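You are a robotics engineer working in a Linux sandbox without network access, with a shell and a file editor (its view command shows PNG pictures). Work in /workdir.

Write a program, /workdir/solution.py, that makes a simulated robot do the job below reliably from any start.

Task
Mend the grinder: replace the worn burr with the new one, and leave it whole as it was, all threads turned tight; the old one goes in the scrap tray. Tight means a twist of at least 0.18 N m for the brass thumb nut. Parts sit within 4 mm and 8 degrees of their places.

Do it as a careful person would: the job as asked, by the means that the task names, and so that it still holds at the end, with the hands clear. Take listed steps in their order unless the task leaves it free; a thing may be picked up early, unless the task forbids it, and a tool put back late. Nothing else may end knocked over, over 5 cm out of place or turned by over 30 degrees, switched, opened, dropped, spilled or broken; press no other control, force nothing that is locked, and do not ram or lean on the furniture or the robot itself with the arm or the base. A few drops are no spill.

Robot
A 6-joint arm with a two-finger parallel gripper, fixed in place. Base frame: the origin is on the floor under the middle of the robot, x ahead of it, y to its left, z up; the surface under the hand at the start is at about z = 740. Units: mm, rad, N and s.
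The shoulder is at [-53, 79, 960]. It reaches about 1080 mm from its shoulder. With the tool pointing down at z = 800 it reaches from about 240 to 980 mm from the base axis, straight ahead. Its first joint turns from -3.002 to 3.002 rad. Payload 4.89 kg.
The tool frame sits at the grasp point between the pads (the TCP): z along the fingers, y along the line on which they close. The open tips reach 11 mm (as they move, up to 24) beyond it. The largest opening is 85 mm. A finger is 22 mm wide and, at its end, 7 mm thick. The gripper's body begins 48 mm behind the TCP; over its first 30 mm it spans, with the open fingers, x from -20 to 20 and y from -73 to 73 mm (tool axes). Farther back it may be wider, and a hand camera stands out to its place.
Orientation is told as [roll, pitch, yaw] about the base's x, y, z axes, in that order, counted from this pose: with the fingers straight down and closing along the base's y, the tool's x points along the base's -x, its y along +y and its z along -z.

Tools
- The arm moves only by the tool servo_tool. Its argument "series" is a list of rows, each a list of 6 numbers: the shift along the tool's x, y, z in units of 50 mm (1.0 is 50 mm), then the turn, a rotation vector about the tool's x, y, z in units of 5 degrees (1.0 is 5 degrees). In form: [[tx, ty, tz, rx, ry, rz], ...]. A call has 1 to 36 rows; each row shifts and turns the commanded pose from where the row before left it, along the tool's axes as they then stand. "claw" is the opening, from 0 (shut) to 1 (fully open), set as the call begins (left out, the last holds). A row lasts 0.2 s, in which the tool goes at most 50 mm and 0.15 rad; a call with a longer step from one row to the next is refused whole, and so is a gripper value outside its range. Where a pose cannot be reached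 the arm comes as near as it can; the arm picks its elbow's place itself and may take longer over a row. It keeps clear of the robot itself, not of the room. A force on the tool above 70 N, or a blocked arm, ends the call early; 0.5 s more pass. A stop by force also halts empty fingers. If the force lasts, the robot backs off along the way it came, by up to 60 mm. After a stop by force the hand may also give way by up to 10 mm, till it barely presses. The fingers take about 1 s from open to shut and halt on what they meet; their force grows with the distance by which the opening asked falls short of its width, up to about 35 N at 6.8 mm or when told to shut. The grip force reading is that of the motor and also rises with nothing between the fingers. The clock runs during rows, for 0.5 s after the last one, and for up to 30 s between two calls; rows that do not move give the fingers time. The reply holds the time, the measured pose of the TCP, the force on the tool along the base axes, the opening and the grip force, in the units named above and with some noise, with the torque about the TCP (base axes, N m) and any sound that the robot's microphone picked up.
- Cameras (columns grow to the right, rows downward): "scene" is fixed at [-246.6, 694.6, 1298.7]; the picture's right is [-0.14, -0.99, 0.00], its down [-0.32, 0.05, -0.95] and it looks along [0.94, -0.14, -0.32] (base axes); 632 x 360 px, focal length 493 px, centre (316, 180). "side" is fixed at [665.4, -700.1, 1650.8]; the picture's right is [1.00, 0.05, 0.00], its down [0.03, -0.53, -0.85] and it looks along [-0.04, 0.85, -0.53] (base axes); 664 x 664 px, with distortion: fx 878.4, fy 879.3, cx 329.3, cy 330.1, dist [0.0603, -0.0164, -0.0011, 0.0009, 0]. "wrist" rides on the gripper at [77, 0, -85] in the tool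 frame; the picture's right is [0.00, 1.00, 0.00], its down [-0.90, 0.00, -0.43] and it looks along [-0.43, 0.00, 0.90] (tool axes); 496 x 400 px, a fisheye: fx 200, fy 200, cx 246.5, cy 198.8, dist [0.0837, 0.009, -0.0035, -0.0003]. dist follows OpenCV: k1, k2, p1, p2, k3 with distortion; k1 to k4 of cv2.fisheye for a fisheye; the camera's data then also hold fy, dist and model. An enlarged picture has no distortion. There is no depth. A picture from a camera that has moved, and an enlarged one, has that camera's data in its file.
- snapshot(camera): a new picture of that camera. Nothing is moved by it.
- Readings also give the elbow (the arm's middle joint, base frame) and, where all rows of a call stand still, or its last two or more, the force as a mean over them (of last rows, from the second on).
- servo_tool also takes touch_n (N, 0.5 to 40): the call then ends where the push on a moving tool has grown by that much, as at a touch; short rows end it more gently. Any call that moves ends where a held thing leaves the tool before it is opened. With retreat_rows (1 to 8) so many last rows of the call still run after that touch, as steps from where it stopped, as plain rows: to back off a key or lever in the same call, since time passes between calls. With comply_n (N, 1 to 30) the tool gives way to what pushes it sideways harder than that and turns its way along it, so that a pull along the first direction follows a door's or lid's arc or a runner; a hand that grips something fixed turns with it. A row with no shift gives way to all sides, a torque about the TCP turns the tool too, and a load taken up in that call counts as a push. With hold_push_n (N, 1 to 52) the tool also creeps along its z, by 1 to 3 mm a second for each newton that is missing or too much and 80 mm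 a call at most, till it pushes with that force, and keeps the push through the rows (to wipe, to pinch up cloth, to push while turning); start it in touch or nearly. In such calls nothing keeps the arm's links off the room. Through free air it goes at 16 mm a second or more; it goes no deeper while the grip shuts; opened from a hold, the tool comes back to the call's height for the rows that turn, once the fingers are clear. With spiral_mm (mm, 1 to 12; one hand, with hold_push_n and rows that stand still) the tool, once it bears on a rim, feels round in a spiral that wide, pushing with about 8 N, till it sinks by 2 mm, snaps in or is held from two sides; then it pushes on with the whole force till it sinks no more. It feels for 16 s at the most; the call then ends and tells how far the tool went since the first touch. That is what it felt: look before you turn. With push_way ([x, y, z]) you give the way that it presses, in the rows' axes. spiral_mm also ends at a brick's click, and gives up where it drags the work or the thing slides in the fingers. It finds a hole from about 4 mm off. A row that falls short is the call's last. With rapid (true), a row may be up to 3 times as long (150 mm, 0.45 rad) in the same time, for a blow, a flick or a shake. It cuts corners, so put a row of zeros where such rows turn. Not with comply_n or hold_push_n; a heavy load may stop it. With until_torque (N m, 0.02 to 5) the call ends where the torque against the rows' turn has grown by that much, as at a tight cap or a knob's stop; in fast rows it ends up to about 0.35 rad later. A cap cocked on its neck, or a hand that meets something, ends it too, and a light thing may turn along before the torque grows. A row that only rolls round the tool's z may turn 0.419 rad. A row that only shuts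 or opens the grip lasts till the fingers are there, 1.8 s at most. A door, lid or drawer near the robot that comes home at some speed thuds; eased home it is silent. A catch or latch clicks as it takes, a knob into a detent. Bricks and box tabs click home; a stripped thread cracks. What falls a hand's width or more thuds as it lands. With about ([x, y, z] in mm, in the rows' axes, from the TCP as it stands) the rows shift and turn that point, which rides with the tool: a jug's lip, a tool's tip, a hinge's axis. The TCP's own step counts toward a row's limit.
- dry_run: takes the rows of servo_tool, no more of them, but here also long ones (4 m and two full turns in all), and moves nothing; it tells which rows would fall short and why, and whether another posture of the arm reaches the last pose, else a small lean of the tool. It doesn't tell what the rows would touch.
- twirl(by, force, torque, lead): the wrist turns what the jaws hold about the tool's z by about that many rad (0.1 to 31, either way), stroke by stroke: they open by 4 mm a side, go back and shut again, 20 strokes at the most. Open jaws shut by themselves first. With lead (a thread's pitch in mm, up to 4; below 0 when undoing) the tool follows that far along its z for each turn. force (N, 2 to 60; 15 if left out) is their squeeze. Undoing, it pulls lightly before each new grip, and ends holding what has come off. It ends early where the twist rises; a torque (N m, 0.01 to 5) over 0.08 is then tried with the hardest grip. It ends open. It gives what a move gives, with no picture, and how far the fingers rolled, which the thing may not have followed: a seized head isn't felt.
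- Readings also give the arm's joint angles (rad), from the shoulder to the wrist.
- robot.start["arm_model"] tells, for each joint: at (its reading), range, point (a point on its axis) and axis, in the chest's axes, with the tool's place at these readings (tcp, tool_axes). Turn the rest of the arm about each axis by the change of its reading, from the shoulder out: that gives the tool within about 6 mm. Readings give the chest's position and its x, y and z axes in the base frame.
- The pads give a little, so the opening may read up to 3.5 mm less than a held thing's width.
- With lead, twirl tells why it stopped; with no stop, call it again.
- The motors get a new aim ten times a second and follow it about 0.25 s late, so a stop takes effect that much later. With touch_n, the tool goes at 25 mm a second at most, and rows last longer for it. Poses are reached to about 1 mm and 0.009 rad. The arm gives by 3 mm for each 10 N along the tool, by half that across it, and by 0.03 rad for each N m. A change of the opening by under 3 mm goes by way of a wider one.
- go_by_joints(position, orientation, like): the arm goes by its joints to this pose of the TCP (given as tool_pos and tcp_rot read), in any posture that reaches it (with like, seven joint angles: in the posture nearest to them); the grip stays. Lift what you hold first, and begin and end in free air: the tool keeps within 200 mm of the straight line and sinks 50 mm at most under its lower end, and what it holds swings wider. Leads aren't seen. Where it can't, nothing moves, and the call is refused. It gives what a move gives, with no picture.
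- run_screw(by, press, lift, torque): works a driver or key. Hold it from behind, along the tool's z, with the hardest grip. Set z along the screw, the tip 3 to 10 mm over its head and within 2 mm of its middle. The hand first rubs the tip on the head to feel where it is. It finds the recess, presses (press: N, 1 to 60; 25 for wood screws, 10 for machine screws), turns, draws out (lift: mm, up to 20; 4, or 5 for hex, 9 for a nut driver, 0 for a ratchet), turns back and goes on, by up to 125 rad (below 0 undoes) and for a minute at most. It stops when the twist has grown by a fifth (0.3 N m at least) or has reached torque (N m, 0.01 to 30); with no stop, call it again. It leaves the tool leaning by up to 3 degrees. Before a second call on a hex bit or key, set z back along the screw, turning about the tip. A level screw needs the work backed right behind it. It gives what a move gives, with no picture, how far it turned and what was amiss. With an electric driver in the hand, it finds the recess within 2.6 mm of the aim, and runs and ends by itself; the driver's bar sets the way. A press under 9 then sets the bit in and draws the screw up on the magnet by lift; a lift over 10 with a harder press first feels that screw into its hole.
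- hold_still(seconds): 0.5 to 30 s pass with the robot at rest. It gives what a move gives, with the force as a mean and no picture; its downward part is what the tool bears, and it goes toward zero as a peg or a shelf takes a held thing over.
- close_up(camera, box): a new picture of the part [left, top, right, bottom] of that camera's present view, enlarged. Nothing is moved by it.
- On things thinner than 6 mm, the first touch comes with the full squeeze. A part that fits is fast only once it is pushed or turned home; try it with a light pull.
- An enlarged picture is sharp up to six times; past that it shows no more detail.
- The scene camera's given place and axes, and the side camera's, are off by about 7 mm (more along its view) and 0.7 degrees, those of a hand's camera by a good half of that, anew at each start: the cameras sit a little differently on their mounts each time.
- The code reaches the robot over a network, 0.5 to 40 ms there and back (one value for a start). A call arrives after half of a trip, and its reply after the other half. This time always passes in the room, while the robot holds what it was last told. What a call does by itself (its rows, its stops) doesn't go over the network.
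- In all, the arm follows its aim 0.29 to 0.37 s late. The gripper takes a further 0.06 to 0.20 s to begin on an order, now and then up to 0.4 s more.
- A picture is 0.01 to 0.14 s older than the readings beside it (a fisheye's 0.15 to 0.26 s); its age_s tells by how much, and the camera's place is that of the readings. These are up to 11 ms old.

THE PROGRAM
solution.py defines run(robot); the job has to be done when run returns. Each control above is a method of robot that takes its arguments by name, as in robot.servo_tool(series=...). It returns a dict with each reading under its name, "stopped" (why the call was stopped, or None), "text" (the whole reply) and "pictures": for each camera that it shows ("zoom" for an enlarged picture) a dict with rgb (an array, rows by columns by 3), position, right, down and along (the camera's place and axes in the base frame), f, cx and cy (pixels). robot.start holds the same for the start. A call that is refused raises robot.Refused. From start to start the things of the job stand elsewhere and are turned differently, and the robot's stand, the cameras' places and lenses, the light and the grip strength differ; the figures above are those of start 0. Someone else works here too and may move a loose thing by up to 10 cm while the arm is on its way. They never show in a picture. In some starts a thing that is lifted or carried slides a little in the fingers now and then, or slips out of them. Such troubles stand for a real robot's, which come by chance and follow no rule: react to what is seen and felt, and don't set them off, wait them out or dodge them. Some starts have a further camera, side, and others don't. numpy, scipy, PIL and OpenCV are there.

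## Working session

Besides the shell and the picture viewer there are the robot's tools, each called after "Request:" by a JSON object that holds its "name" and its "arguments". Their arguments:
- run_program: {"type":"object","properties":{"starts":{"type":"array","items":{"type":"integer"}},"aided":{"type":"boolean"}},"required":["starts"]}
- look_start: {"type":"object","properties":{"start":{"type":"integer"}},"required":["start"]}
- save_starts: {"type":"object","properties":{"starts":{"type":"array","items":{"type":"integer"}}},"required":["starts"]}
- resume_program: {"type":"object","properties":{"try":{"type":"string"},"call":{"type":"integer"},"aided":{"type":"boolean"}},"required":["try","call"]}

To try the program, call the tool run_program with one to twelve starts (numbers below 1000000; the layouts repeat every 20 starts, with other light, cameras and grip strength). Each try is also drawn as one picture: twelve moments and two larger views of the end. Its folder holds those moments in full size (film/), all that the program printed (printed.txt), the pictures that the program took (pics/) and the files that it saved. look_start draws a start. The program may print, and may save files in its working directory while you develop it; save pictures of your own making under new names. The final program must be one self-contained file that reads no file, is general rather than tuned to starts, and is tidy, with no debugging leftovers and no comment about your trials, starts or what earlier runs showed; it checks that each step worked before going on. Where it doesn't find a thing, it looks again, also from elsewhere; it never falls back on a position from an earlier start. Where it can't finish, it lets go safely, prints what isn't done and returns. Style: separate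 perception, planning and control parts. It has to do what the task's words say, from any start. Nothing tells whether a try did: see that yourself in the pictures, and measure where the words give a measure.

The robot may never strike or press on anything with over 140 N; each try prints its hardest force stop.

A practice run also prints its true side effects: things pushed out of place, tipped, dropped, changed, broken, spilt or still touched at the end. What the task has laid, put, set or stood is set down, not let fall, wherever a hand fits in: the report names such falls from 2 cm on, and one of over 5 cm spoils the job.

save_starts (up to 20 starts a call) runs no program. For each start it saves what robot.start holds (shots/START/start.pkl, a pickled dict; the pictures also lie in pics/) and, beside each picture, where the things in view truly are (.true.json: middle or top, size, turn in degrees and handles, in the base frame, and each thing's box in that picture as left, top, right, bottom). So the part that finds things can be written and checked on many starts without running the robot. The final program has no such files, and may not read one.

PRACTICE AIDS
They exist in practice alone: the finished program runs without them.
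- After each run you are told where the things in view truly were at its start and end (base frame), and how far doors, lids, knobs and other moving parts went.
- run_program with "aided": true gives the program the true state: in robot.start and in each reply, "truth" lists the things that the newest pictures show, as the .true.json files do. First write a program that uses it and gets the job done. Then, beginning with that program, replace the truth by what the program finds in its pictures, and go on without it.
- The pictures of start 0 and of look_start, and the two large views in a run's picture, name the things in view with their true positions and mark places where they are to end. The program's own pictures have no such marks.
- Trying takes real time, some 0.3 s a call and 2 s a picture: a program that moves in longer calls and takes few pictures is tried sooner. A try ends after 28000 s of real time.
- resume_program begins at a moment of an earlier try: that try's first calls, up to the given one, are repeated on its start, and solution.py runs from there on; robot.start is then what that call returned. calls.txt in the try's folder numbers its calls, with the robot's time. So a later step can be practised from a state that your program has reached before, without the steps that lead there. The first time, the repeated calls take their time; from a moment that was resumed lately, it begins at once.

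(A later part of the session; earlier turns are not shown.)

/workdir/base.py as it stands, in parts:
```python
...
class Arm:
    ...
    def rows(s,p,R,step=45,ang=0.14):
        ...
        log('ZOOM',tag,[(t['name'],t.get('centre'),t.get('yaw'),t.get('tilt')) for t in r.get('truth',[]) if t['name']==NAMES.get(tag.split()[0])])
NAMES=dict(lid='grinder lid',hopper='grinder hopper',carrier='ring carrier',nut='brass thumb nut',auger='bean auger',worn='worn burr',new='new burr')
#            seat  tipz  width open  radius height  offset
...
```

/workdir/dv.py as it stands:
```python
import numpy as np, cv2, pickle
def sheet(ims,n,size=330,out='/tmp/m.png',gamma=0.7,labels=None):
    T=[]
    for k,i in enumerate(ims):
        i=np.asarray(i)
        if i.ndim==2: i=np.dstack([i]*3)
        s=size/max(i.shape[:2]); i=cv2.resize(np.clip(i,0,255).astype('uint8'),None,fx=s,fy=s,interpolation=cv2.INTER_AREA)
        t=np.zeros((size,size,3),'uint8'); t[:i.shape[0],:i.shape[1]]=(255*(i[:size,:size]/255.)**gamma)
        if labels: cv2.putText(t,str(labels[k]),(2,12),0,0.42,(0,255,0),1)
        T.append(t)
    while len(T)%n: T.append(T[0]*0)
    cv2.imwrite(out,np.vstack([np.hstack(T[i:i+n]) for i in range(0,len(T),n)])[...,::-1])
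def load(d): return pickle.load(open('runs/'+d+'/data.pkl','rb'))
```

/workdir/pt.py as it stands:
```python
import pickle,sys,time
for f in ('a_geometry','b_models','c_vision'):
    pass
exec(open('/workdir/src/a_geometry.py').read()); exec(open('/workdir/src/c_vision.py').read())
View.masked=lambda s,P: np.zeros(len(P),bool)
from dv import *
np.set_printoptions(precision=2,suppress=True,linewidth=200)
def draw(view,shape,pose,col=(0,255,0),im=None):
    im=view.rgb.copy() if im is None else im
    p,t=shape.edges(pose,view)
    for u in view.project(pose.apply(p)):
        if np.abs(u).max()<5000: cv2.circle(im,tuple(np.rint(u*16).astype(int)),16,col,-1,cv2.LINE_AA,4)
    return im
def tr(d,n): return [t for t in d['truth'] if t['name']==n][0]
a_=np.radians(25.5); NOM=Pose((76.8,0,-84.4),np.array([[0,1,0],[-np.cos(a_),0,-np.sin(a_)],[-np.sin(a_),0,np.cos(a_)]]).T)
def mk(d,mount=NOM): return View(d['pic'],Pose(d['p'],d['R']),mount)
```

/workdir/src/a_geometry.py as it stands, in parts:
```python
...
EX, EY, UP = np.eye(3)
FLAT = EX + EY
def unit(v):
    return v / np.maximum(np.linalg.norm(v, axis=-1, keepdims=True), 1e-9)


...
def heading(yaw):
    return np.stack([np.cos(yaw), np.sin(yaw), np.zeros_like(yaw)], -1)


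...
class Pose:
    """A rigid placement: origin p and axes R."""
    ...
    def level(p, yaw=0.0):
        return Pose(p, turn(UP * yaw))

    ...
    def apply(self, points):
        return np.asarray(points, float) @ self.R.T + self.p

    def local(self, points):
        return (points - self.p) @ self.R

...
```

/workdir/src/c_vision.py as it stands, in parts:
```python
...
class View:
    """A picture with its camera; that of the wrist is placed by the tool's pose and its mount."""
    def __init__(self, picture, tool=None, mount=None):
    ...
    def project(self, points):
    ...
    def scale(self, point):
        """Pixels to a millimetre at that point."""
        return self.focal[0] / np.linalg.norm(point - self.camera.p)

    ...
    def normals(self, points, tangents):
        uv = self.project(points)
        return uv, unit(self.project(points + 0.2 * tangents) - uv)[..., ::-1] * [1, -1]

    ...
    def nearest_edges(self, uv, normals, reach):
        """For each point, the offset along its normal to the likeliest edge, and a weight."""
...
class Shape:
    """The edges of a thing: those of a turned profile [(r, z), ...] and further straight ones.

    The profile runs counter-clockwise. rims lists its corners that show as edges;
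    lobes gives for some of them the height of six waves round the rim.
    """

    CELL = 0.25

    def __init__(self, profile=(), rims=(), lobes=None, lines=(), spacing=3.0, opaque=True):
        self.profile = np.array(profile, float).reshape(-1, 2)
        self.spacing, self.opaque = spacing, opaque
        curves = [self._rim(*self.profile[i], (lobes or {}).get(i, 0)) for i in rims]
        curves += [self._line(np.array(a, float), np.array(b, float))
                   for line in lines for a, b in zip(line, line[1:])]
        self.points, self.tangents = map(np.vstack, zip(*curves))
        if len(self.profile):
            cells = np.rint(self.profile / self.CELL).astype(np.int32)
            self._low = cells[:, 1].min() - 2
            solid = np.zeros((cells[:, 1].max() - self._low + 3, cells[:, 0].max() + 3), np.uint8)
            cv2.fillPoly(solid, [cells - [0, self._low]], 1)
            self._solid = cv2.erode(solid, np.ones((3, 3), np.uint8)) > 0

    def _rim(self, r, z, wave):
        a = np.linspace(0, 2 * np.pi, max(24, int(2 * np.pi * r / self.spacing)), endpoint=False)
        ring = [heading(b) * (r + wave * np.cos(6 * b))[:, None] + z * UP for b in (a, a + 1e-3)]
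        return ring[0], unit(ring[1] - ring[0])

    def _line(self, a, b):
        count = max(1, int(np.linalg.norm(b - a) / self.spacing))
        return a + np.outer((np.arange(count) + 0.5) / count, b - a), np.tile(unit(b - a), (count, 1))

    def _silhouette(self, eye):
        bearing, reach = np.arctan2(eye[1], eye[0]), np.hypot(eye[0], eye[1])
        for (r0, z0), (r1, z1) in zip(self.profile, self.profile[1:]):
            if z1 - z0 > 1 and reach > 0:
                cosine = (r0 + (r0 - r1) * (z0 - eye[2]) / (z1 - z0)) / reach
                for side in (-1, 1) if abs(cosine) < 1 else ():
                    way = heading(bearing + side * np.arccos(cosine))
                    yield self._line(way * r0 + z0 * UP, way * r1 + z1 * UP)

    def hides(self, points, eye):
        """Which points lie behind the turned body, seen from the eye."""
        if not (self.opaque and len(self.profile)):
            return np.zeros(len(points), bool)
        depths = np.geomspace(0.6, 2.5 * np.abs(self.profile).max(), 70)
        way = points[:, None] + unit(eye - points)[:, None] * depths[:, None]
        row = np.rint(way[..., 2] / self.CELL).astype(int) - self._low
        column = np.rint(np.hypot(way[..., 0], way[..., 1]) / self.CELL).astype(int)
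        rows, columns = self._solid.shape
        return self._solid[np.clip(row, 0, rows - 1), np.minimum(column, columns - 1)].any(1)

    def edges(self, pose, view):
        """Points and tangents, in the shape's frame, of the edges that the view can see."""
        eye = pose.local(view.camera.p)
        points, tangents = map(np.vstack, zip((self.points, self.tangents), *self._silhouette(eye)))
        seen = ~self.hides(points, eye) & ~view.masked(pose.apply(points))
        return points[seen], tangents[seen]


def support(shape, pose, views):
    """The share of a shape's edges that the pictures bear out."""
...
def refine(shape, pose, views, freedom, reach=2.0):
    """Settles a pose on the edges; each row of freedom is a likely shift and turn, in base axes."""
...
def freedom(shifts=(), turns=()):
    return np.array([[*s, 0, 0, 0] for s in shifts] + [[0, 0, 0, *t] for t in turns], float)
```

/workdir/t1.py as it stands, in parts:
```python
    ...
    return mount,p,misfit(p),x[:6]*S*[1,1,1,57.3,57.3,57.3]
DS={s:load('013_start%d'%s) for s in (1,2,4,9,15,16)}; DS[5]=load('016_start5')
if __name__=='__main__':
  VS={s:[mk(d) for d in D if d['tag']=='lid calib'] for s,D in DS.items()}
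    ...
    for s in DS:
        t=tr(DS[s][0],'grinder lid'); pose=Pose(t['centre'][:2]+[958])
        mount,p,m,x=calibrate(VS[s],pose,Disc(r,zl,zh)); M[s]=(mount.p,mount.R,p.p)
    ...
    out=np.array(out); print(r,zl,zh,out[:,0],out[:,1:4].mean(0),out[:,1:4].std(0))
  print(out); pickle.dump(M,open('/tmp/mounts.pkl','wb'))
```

View /tmp/m.png

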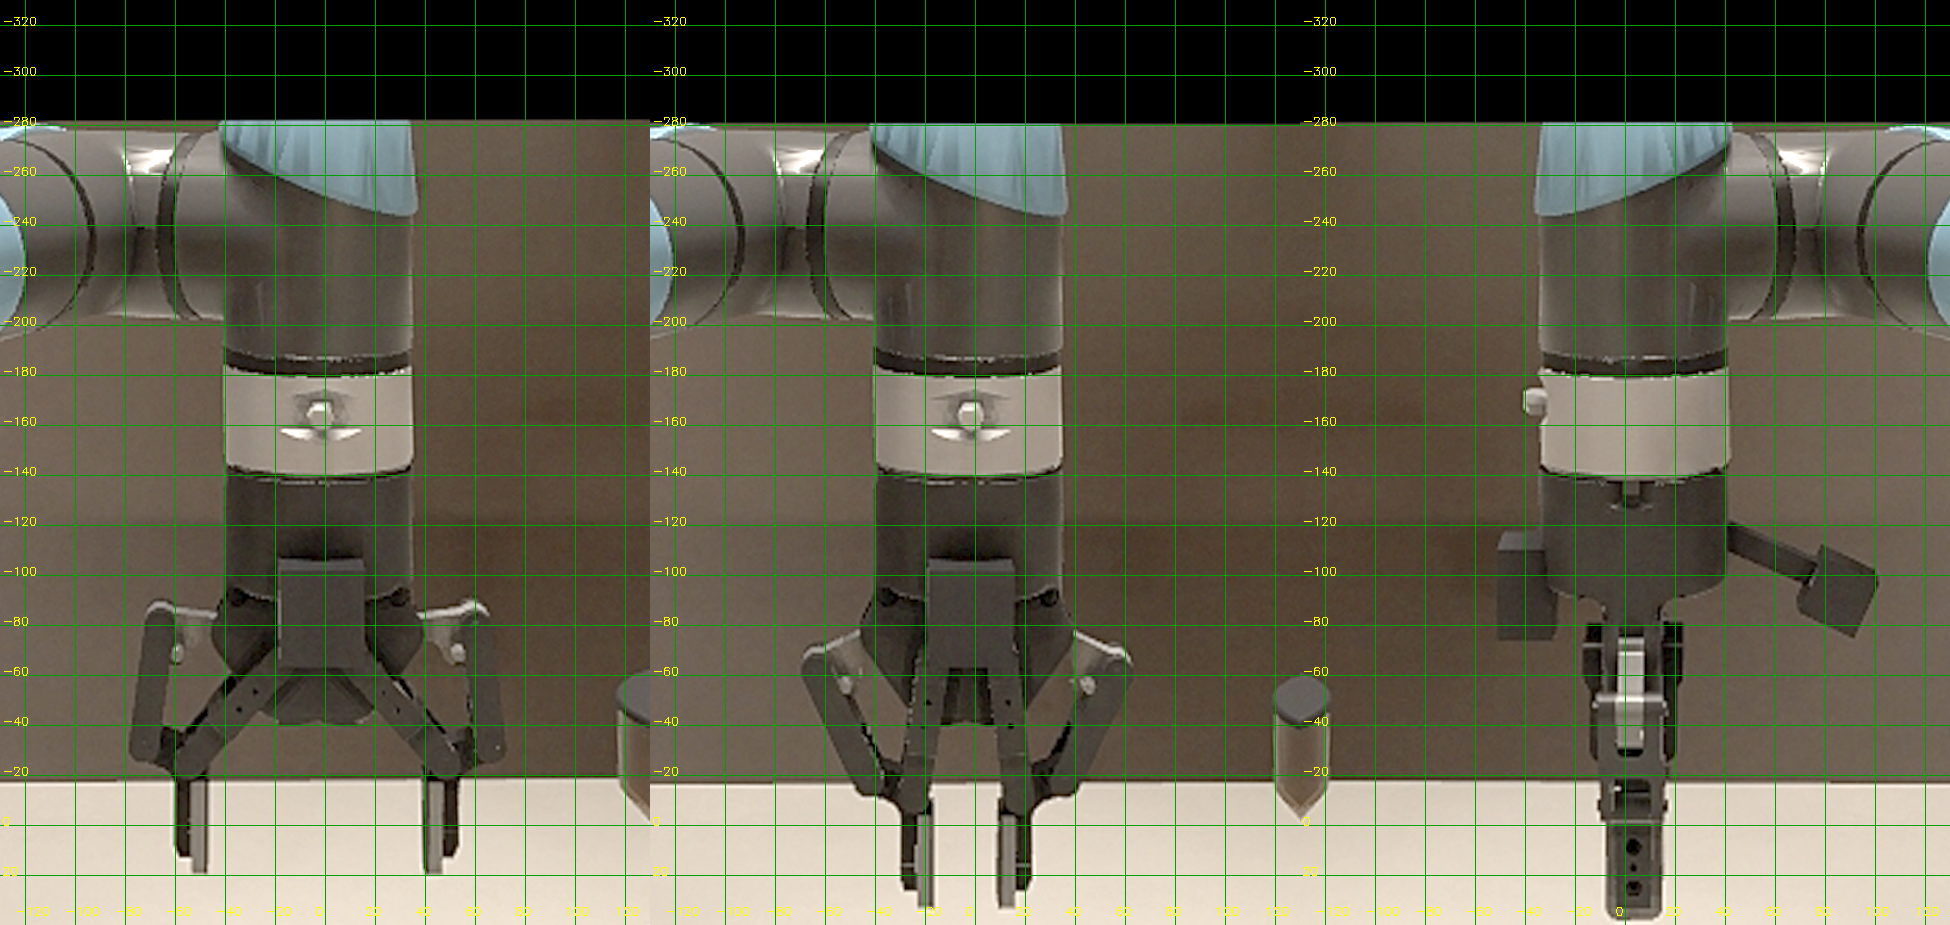

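```bash
cd /workdir && cat > t3.py <<'E'
from pt import *
DS={s:load('013_start%d'%s) for s in (1,2,4,9,15,16)}
M=pickle.load(open('/tmp/mounts.pkl','rb'))
N=dict(lid='grinder lid',hopper='grinder hopper',carrier='ring carrier',nut='brass thumb nut',auger='bean auger',worn='worn burr',new='new burr')
def tip(w): return 24.3-(57.15-np.sqrt(57.15**2-(w/2-5.3)**2))
def masked(s,P):
    q=s.tool.local(P); e=s.tool.local(s.camera.p)
    lo=np.clip((11-q[:,0])/(e[0]-q[:,0]),0,1); hi=np.clip((-11-q[:,0])/(e[0]-q[:,0]),0,1)
    out=np.zeros(len(P),bool)
    for t in (lo,hi,(lo+hi)/2):
        r=q+(e-q)*t[:,None]; out|=(q[:,0]<11)&(np.abs(r[:,1])>s.w/2-0.5)&(r[:,2]<tip(s.w)+1)&(np.abs(r[:,1])<s.w/2+14+np.maximum(0,tip(s.w)-35-r[:,2])*1.5)
    return out
View.masked=masked
def items(name,kind):
    for s,D in DS.items():
        for d in D:
            if d['tag']==name+' '+kind:
                v=mk(d,Pose(*M[s][:2])); v.w=d['w']
                t=[t for t in d['truth'] if t['name']==N[name]]
                if not t or t[0]['tilt']>5: continue
                t=t[0]; z=t['foot_top_z'][0]
                if kind=='look' and z<745: z=740
                yield s,v,Pose.level(t['centre'][:2]+[z],np.radians(t['yaw']))
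def tab(sx):
    return [[(sx*x,y,z) for x,y,z in l] for l in ([(35,-5,16),(50,-5,16),(50,5,16),(35,5,16),(35,-5,16)],)]
SH=dict(
 lid=dict(profile=[(0,0),(46,0),(46,7),(50.7,7),(50.7,10),(11.5,12),(11.5,28),(0,28)],rims=[3,4,5]),
 hopper=dict(profile=[(22,0),(26,0),(26,15),(50,60),(50,85),(46.5,85),(46.5,61),(22,16),(22,0)],rims=[4,5],opaque=True),
 carrier=dict(profile=[(16,0),(36,0),(36,7),(45,7),(45,12),(28,12),(28,23),(22,23),(22,33),(20,35),(16,35),(16,0)],rims=[3,4,5,6,8,10],lines=tab(1)+tab(-1),spacing=2),
 nut=dict(profile=[(4.2,0),(8,0),(8,3),(13.9,3),(13.9,15),(4.2,15),(4.2,0)],rims=[3,4,5],spacing=1.2),
 auger=dict(profile=[(4.5,0),(11,0),(11,12),(4.5,12),(4.5,0)],rims=[1,2,3],lobes={1:.6,2:.6,3:.25},spacing=1),
 new=dict(profile=[(4.7,0),(17.5,0),(17.5,6),(16,14),(11.5,24),(4.7,24),(4.7,0)],rims=[1,4,5],spacing=1.2))
SH['worn']=SH['new']
def study(name,show=(4,)):
    kw=SH[name]; sh=Shape(**kw); ims=[]; rows={}; errs=[]
    for kind in ('look','held'):
        for s,v,p0 in items(name,kind):
            F=freedom([EX*3,EY*3]+([UP*1] if kind=='held' else []),[UP*.05] if name in('carrier','auger') else [])
            p=refine(sh,p0,[v],F,2.0); errs.append((kind,s,*(p.p-p0.p),support(sh,p,[v]),v.tool.local(p.p)[1]))
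            if s in show: ims.append(draw(v,sh,p))
            pts,tan=sh.edges(p,v); uv,n=v.normals(p.apply(pts),tan@p.R.T); off,w=v.nearest_edges(uv,n,1.2*v.scale(p.p))
            rad=unit(pts*FLAT); Jr=((v.project(p.apply(pts+rad*.1))-uv)*n).sum(1)*10; Jz=((v.project(p.apply(pts+UP*.1))-uv)*n).sum(1)*10
            rz=np.c_[np.hypot(pts[:,0],pts[:,1]),pts[:,2]]; k=np.linalg.norm(rz[:,None]-sh.profile[None],axis=2); near=k.min(1); k=k.argmin(1); sil=np.abs(tan[:,2])>.3
            for i in range(len(pts)):
                if w[i]>0 and (sil[i] or near[i]<1): rows.setdefault((int(k[i]),bool(sil[i])),[]).append((Jr[i],Jz[i]*(not sil[i]),off[i]))
    for k in sorted(rows):
        a=np.array(rows[k]); r=least_squares(lambda x:np.r_[a[:,:2]@x-a[:,2],x*.3],[0,0],loss='cauchy'); print('  ',k,sh.profile[k[0]],len(a),r.x,np.median(np.abs(r.fun)).round(2))
    for kind in('look','held'):
        e=np.array([x[2:] for x in errs if x[0]==kind]); print(name,kind,'mean',e.mean(0),'sd',e.std(0),'max',np.abs(e[:,:3]).max(0),'minsup',e[:,3].min().round(2))
    return ims
if __name__=='__main__':
    ims=[]
    for n in sys.argv[1:]:
        i=study(n); ims+=(i[:2]+i[-2:])
    sheet(ims,4,size=470)
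E
python3 t3.py new worn auger nut
```

```text
   (1, False) [17.5  0. ] 703 [0.12 0.41] 0.29
   (1, True) [17.5  0. ] 84 [0.14 0.  ] 0.77
   (2, True) [17.5  6. ] 134 [0.1 0. ] 1.95
   (3, True) [16. 14.] 258 [-0.02  0.  ] 3.04
   (4, False) [11.5 24. ] 1048 [ 0.21 -0.19] 0.86
   (4, True) [11.5 24. ] 129 [0.04 0.  ] 1.31
   (5, False) [ 4.7 24. ] 428 [-0.24 -0.13] 0.68
new look mean [-0.21 -0.34  0.    0.54  0.19] sd [0.38 0.44 0.   0.07 1.05] max [0.91 0.94 0.  ] minsup 0.41
new held mean [-1.7  -1.11  3.36  0.82 -0.1 ] sd [0.62 1.12 0.56 0.04 0.15] max [2.83 2.31 4.49] minsup 0.75
   (1, False) [17.5  0. ] 689 [0.07 0.29] 0.27
   (1, True) [17.5  0. ] 97 [0.06 0.  ] 0.82
   (2, True) [17.5  6. ] 158 [0.09 0.  ] 1.73
   (3, True) [16. 14.] 220 [-0.06  0.  ] 2.0
   (4, False) [11.5 24. ] 949 [ 0.22 -0.23] 0.73
   (4, True) [11.5 24. ] 97 [0.01 0.  ] 0.56
   (5, False) [ 4.7 24. ] 393 [-0.23 -0.1 ] 1.21
worn look mean [-0.4  -0.28  0.    0.49 -0.7 ] sd [0.33 0.2  0.   0.03 1.11] max [0.83 0.57 0.  ] minsup 0.47
worn held mean [-1.45 -1.2   3.22  0.7  -0.08] sd [0.4  0.73 0.52 0.08 0.13] max [2.37 2.02 4.23] minsup 0.62
   (1, False) [11.  0.] 812 [0.03 0.03] 0.32
   (1, True) [11.  0.] 206 [0.2 0. ] 1.69
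   (2, False) [11. 12.] 2275 [ 0.02 -0.  ] 0.32
   (2, True) [11. 12.] 192 [0.19 0.  ] 2.11
   (3, False) [ 4.5 12. ] 1007 [-0.11  0.05] 0.33
auger look mean [0.06 0.15 0.   0.89 0.07] sd [0.29 0.34 0.   0.05 1.07] max [0.47 0.76 0.  ] minsup 0.8
auger held mean [ 0.02  0.14  0.49  0.92 -0.05] sd [0.32 0.39 0.63 0.02 0.1 ] max [0.61 0.79 1.62] minsup 0.85
   (3, False) [13.9  3. ] 1082 [0.07 0.27] 0.71
   (3, True) [13.9  3. ] 168 [-0.11  0.  ] 1.74
   (4, False) [13.9 15. ] 2218 [-0.03 -0.01] 1.39
   (4, True) [13.9 15. ] 150 [0.01 0.  ] 1.61
   (5, False) [ 4.2 15. ] 888 [ 0.27 -0.19] 1.12
nut look mean [ 0.25  0.23  0.    0.87 -0.65] sd [0.25 0.35 0.   0.04 1.51] max [0.69 0.96 0.  ] minsup 0.78
nut held mean [ 0.26  0.44 -0.15  0.87 -0.01] sd [0.86 0.55 0.5  0.02 0.11] max [1.64 1.54 0.98] minsup 0.81
```

View /tmp/m.png

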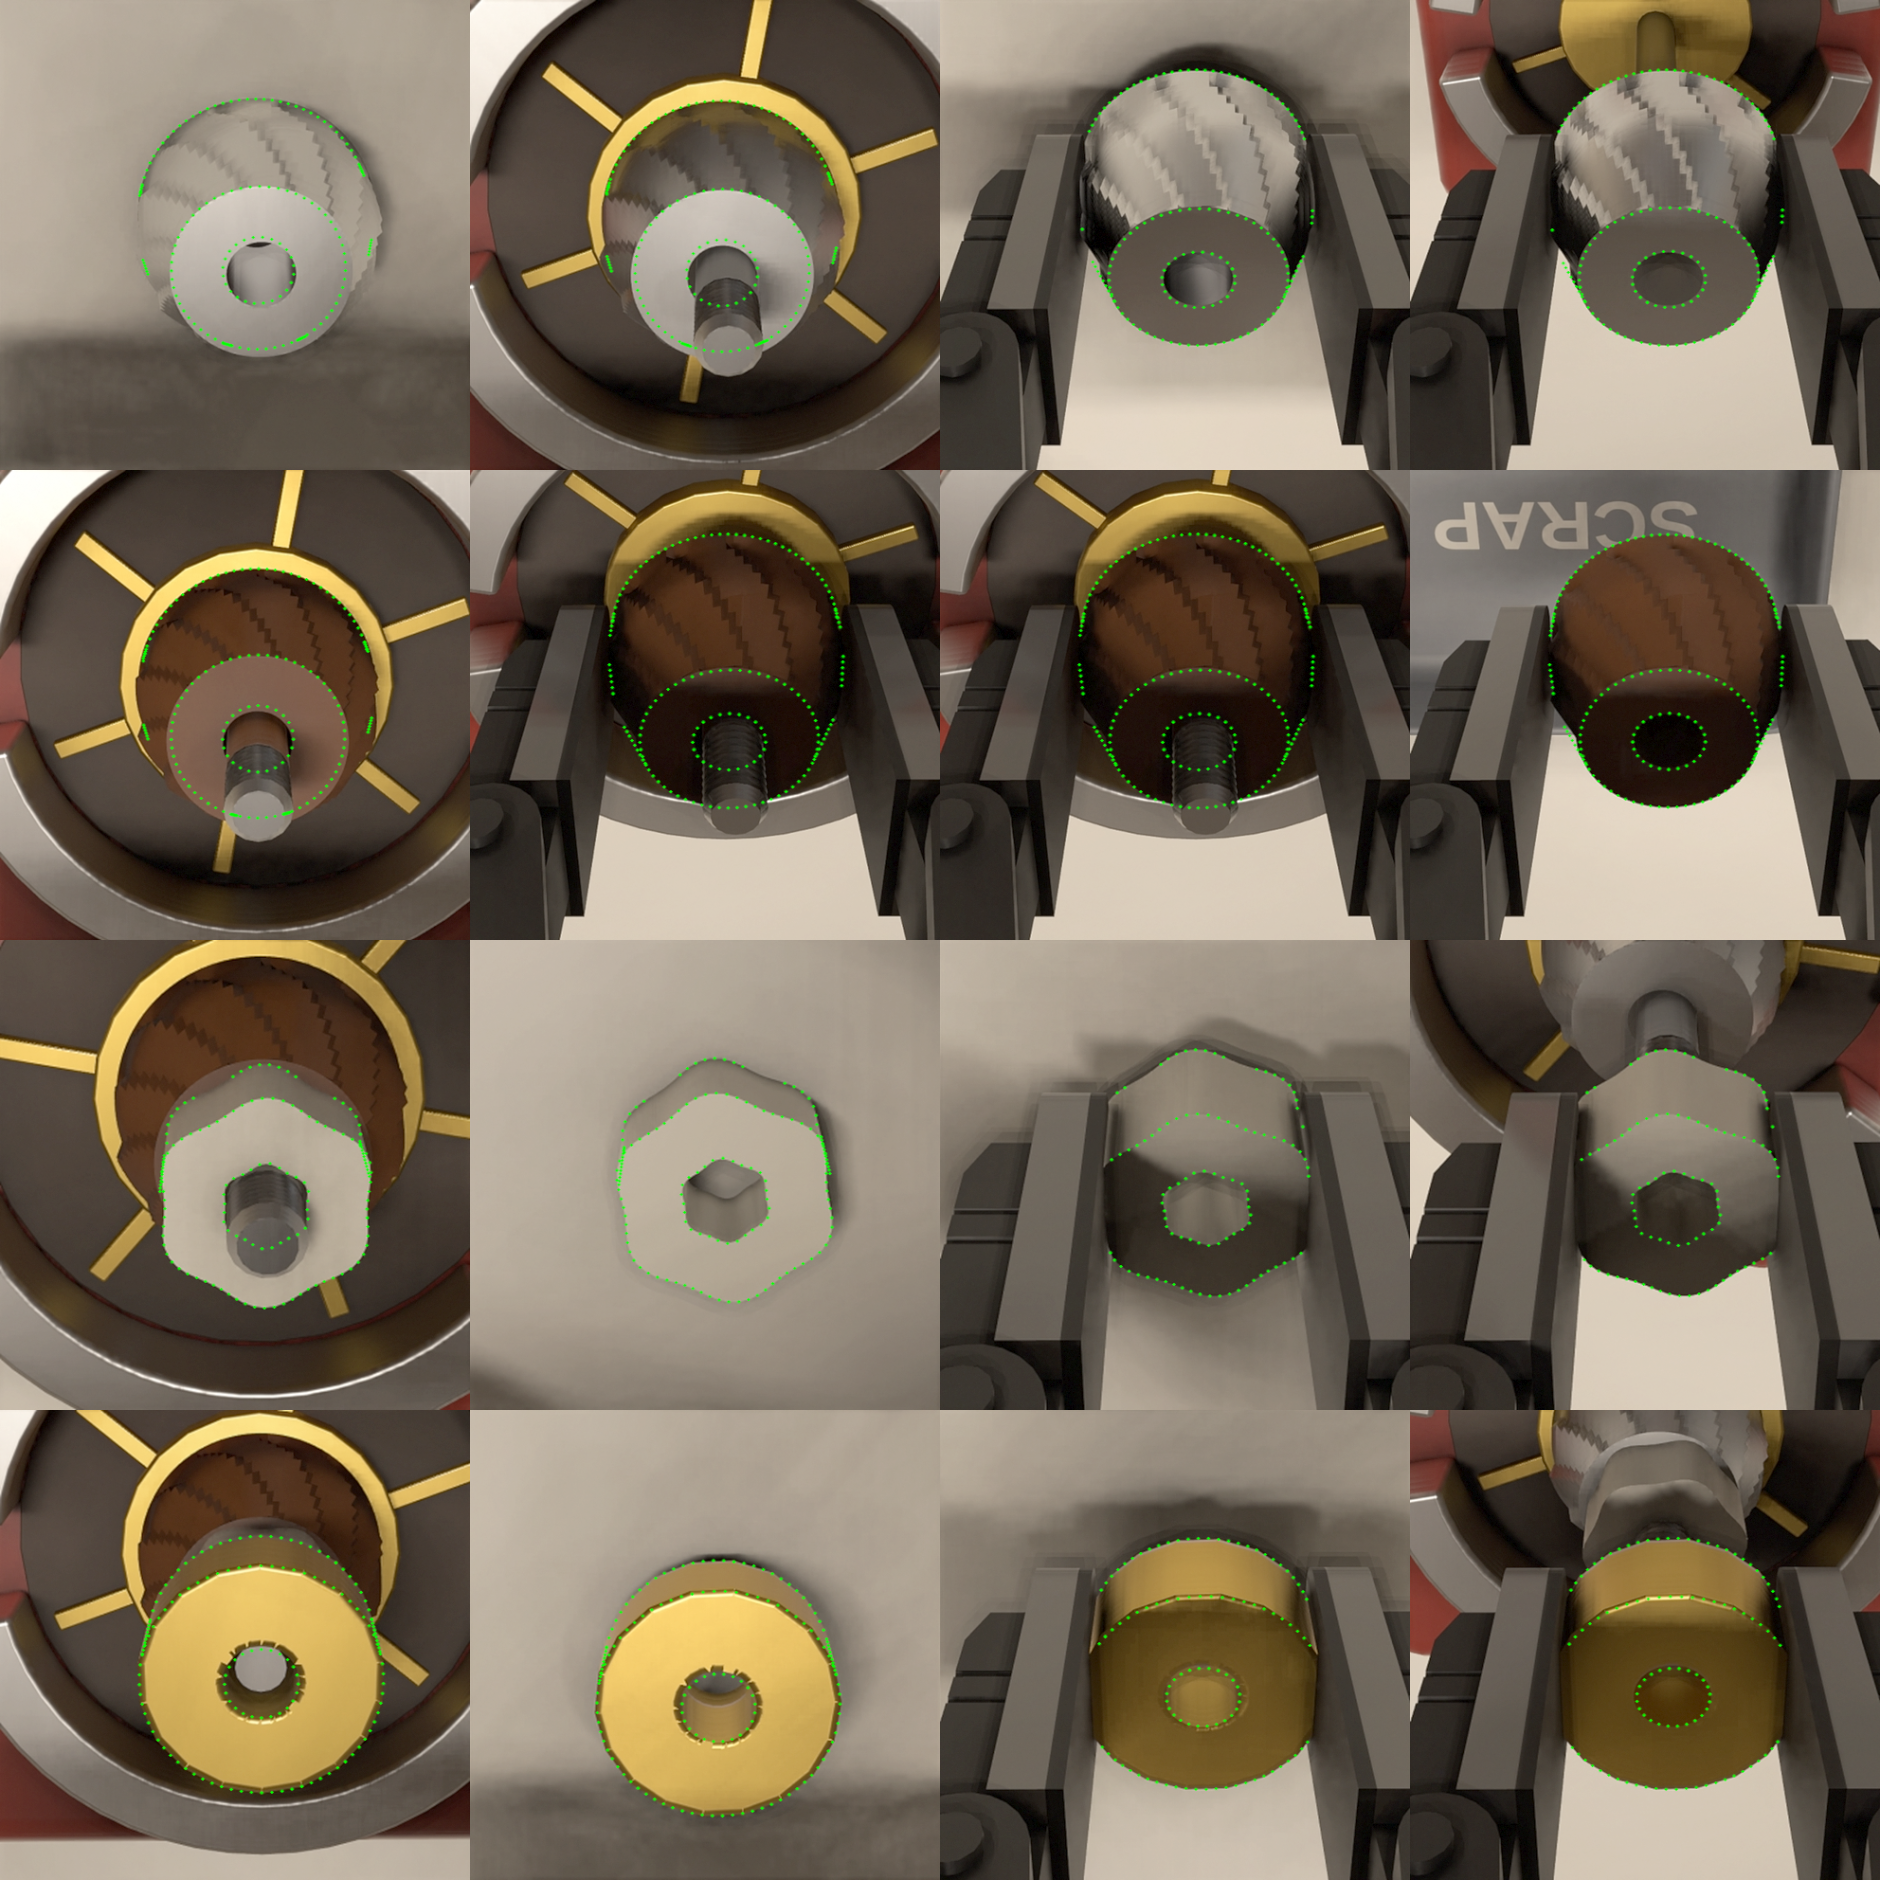

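```bash
cd /workdir && sed -i 's/new=dict(profile=.*$/new=dict(profile=[(4.4,0),(18,0),(18,6),(16.3,14),(12,24),(4.4,24),(4.4,0)],rims=[1,4,5],spacing=1.2))/; s/nut=dict(profile=.*$/nut=dict(profile=[(4.4,0),(8,0),(8,3),(13.9,3),(13.9,14.8),(4.5,15),(4.4,0)],rims=[3,4,5],spacing=1.2),/; s/auger=dict(profile=\[(4.5,0),(11,0),(11,12),(4.5,12),(4.5,0)\]/auger=dict(profile=[(4.4,0),(11,0),(11,12),(4.4,12),(4.4,0)]/' t3.py && python3 t3.py new lid hopper carrier
```

```text
   (1, False) [18.  0.] 718 [0.05 0.08] 0.18
   (1, True) [18.  0.] 66 [0.01 0.  ] 0.3
   (2, True) [18.  6.] 105 [0.04 0.  ] 1.55
   (3, True) [16.3 14. ] 272 [0.09 0.  ] 1.03
   (4, False) [12. 24.] 1088 [0.03 0.03] 0.43
   (4, True) [12. 24.] 148 [0.03 0.  ] 1.06
   (5, False) [ 4.4 24. ] 424 [0.18 0.08] 0.27
new look mean [ 0.13 -0.06  0.    0.86  0.28] sd [0.41 0.26 0.   0.04 1.13] max [0.85 0.57 0.  ] minsup 0.78
new held mean [-0.34 -0.42  1.21  0.91 -0.1 ] sd [0.42 0.4  0.59 0.02 0.12] max [1.07 1.01 2.37] minsup 0.89
   (3, False) [50.7  7. ] 832 [0.06 1.32] 0.19
   (3, True) [50.7  7. ] 60 [0.03 0.  ] 0.1
   (4, False) [50.7 10. ] 3102 [ 0.13 -0.08] 0.36
   (5, False) [11.5 12. ] 310 [-0.67 -0.75] 0.32
   (5, True) [11.5 12. ] 105 [-0.13  0.  ] 0.44
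   (6, True) [11.5 28. ] 72 [0.14 0.  ] 0.27
lid look mean [-0.16 -0.23  0.    0.82 -0.47] sd [0.25 0.37 0.   0.14 0.94] max [0.69 0.75 0.  ] minsup 0.56
lid held mean [-0.13 -0.4   1.05  0.87 -0.15] sd [0.29 0.36 0.63 0.04 0.11] max [0.57 1.03 2.32] minsup 0.79
   (3, True) [50. 60.] 85 [-0.  0.] 0.38
   (4, False) [50. 85.] 2702 [0.02 0.07] 0.6
   (4, True) [50. 85.] 168 [0.01 0.  ] 0.42
   (5, False) [46.5 85. ] 2290 [0.44 0.16] 0.7
   (6, True) [46.5 61. ] 84 [0. 0.] 0.4
hopper look mean [-0.18 -0.08  0.    0.49  0.2 ] sd [0.32 0.32 0.   0.09 1.55] max [0.64 0.6  0.  ] minsup 0.32
hopper held mean [-0.25 -0.09  0.9   0.58 47.87] sd [0.3  0.35 0.6  0.1  0.27] max [0.78 0.75 1.8 ] minsup 0.36
   (3, False) [45.  7.] 1346 [-0.09 -0.02] 0.29
   (3, True) [45.  7.] 68 [-0.08  0.  ] 0.25
   (4, False) [45. 12.] 3809 [ 0.06 -0.05] 0.44
   (4, True) [45. 12.] 68 [-0.08  0.  ] 0.26
   (5, False) [28. 12.] 1138 [-0.08 -0.24] 0.28
   (5, True) [28. 12.] 202 [-0.09  0.  ] 0.52
   (6, False) [28. 23.] 1899 [0.16 0.05] 0.33
   (6, True) [28. 23.] 110 [0.13 0.  ] 0.24
   (7, True) [22. 23.] 182 [0.09 0.  ] 0.2
   (8, False) [22. 33.] 2116 [0.19 0.27] 0.41
   (8, True) [22. 33.] 138 [0.06 0.  ] 0.27
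   (9, True) [20. 35.] 2 [1.16 0.  ] 0.14
   (10, False) [16. 35.] 1656 [0.42 0.14] 0.47
carrier look mean [-0.1   0.05  0.    0.72  0.15] sd [0.36 0.39 0.   0.08 1.29] max [0.64 0.58 0.  ] minsup 0.57
carrier held mean [-0.16 -0.24  1.04  0.66 -0.12] sd [0.43 0.33 0.64 0.06 0.15] max [1.02 0.96 2.19] minsup 0.55
```

View /tmp/m.png

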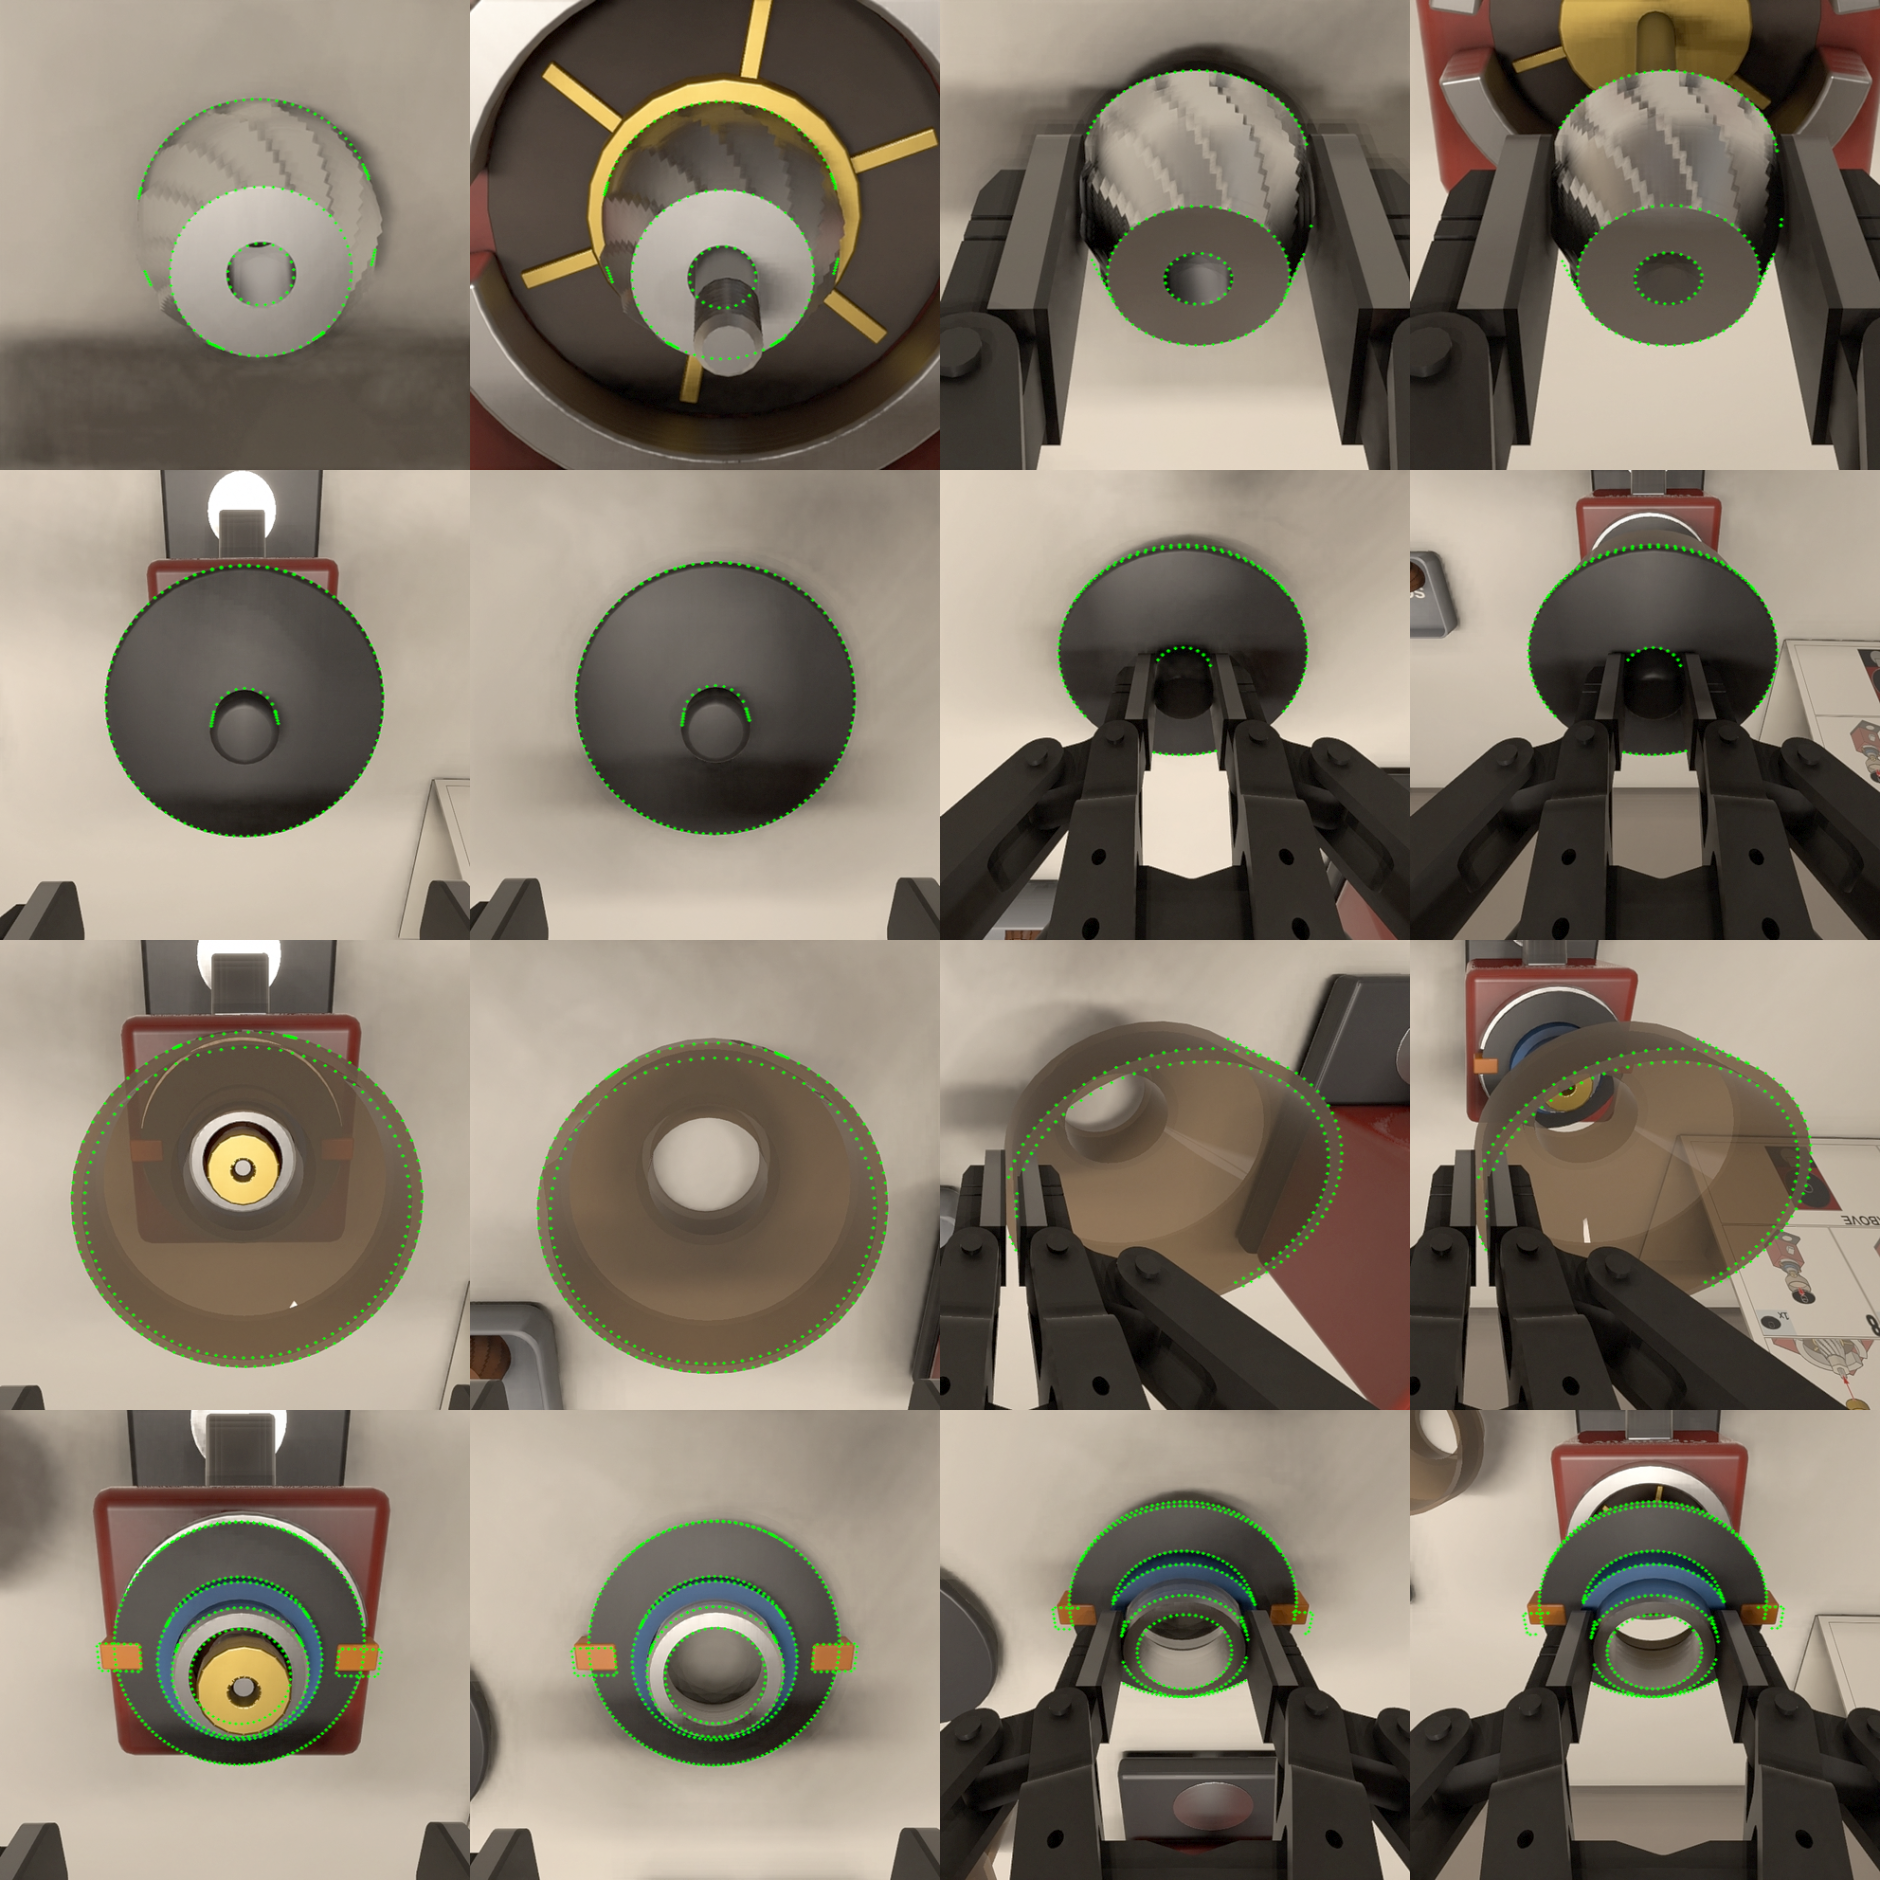

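```bash
cd /workdir && python3 - <<'E'
s=open('src/c_vision.py').read()
old=s[s.index('    def _silhouette(self, eye):'):s.index('    def hides(')]
new='''    def _outline(self, eye):
        """Where the turned surface bends away from the eye: on its flanks and at its soft corners."""
        bearing, reach = np.arctan2(eye[1], eye[0]), max(np.hypot(eye[0], eye[1]), 1e-6)
        for (r0, z0), (r1, z1) in zip(self.profile, self.profile[1:]):
            if z1 - z0 > 1:
                cosine = (r0 + (r0 - r1) * (z0 - eye[2]) / (z1 - z0)) / reach
                for side in (-1, 1) if abs(cosine) < 1 else ():
                    way = heading(bearing + side * np.arccos(cosine))
                    yield self._line(way * r0 + z0 * UP, way * r1 + z1 * UP)
        for corner, (points, tangents) in self._soft.items():
            sight = np.c_[np.cross(tangents, UP) @ eye, np.full(len(points), eye[2])] - self.profile[corner]
            before, after = np.diff(self.profile[corner - 1:corner + 2], axis=0)[:, ::-1] * [1, -1]
            grazed = (sight @ before) * (sight @ after) < 0
            yield points[grazed], tangents[grazed]

'''
s=s.replace(old,new).replace('_silhouette','_outline')
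s=s.replace("def __init__(self, profile=(), rims=(), lobes=None, lines=(), spacing=3.0, opaque=True):","def __init__(self, profile=(), rims=(), soft=(), lobes=None, lines=(), spacing=3.0):")
s=s.replace("self.spacing, self.opaque = spacing, opaque\n","self.spacing = spacing\n        self._soft = {i: self._rim(*self.profile[i], 0) for i in soft}\n")
s=s.replace("if not (self.opaque and len(self.profile)):","if not len(self.profile):")
s=s.replace("        curves = [self._rim(","        curves = [(np.zeros((0, 3)),) * 2] + [self._rim(")
s=s.replace('''rims lists its corners that show as edges;
    lobes gives for some of them the height of six waves round the rim.''','''rims lists its corners that always show as edges, soft
    those that show only in outline; lobes gives the height of six waves round some of the rims.''')
open('src/c_vision.py','w').write(s)
s=open('t3.py').read()
old=s[s.index('def tab(sx)'):s.index("SH['worn']")]
new='''def tab(sx):
    return [[(sx*x,y,13) for x,y in [(35,-5),(50,-5),(50,5),(35,5),(35,-5)]]]
SH=dict(
 lid=dict(profile=[(0,0),(46,0),(46,7),(50.8,7.7),(50.8,9.9),(11,11.5),(11.5,26.5),(10,28),(0,28)],rims=[5],soft=[1,3,4,6,7]),
 hopper=dict(profile=[(22.3,0),(26,0),(26,15),(50,60),(50,85),(47,85),(47,61),(22.3,16),(22.3,0)],rims=[0,4,5,7],soft=[1,3]),
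 carrier=dict(profile=[(16.5,0),(36,0),(36,7),(45,7),(45,12),(28,12),(28,23),(22,23),(22,33.5),(20.5,35),(16.5,35),(16.5,0)],rims=[4,5,6,10],soft=[1,3,8,9],lines=tab(1)+tab(-1),spacing=2),
 nut=dict(profile=[(4.5,0),(8,0),(8,3),(13.9,3.2),(13.9,14.7),(4.6,15),(4.5,0)],rims=[0,1,3,4,5],spacing=1.2),
 auger=dict(profile=[(4.4,0),(11,0),(11,12),(4.4,12),(4.4,0)],rims=[0,1,2,3],lobes={0:.25,1:.6,2:.6,3:.25},spacing=1),
 new=dict(profile=[(4.5,0),(18,0),(18,6),(16.4,14),(12,24),(4.5,24),(4.5,0)],rims=[0,1,4,5],soft=[2,3],spacing=1.2))
'''
s=s.replace(old,new); open('t3.py','w').write(s)
E
cat > t4.py <<'E'
from t3 import *
import json,glob
ims=study('hopper'); ims=ims[:2]+ims[-2:]
def rect(x0,x1,y0,y1,z): return [(x0,y0,z),(x1,y0,z),(x1,y1,z),(x0,y1,z),(x0,y0,z)]
BASE=Shape([(0,108),(45,108),(45,123),(37,123),(37,112),(21.5,112),(21.5,115),(4,115),(4,160),(3,161),(0,161)],rims=[2,3,6,9],soft=[8],
  lines=[rect(-54,54,-54,54,108),rect(-56,56,-115,56,10)]+[[(s*37,t*6,123),(s*45,t*6,123)] for s in(-1,1) for t in(-1,1)],spacing=2)
D=DS[4]; G=Pose.level([*M[4][2][:2],740],np.radians(-45))
for d in D:
    if d['tag'] in('shaft','collar'):
        v=mk(d,Pose(*M[4][:2])); v.w=85; ims.append(draw(v,BASE,G))
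d=D[12]; v=mk(d,Pose(*M[4][:2])); v.w=85; ims.append(draw(v,BASE,G))
TR=Shape(lines=[rect(-65,65,-50,50,28),rect(-62,62,-47,47,4)])
d=D[27]; v=mk(d,Pose(*M[4][:2])); v.w=36; t=tr(D[0],'scrap tray'); ims.append(draw(v,TR,Pose.level(t['top'][:2]+[740],np.radians(t['yaw']))))
D=load('016_start5'); T={t['name']:t for t in D[-1]['truth']}; print(T.get('grinder leaflet'))
for f in sorted(glob.glob('shots/[0-5]/pics/*scene.true.json')): print([t for t in (lambda j:j if isinstance(j,list) else j['things'])(json.load(open(f))) if 'leaf' in t['name']])
CARD=Shape(lines=[[(-210,-96,0),(210,-96,0),(210,60,265),(-210,60,265),(-210,-96,0)]],spacing=8)
t=T['grinder leaflet']; C=Pose.level(t['centre'][:2]+[740],np.radians(t['yaw']))
for d in [D[4],D[9],D[7]]:
    v=mk(d,Pose(*M[5][:2])); v.w=85; ims.append(draw(v,CARD,C,im=draw(v,BASE,Pose.level([*M[5][2][:2],740],0))))
sheet(ims,4,size=470)
E
python3 t4.py
```

```text
   (0, False) [22.3  0. ] 795 [0.02 2.18] 1.06
   (3, False) [50. 60.] 591 [ 0.13 -0.28] 0.9
   (3, True) [50. 60.] 87 [0.05 0.  ] 0.32
   (4, False) [50. 85.] 2736 [0.07 0.05] 0.36
   (4, True) [50. 85.] 164 [0.06 0.  ] 0.31
   (5, False) [47. 85.] 2555 [0.06 0.11] 0.44
   (6, True) [47. 61.] 84 [0.05 0.  ] 0.3
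   (7, False) [22.3 16. ] 957 [-0.28  0.8 ] 1.45
hopper look mean [-0.16 -0.1   0.    0.67  0.16] sd [0.31 0.32 0.   0.15 1.51] max [0.63 0.7  0.  ] minsup 0.4
hopper held mean [-0.18  0.01  1.02  0.58 47.93] sd [0.28 0.35 0.7  0.06 0.29] max [0.84 0.67 2.55] minsup 0.42
{'name': 'grinder leaflet', 'centre': [-70.0, 906.0, 873.0], 'size': [420.0, 193.0, 265.0], 'yaw': 12.0, 'tilt': 0, 'foot_top_z': [740.0, 1005.0]}
[]
[]
[]
[]
[]
[]
```

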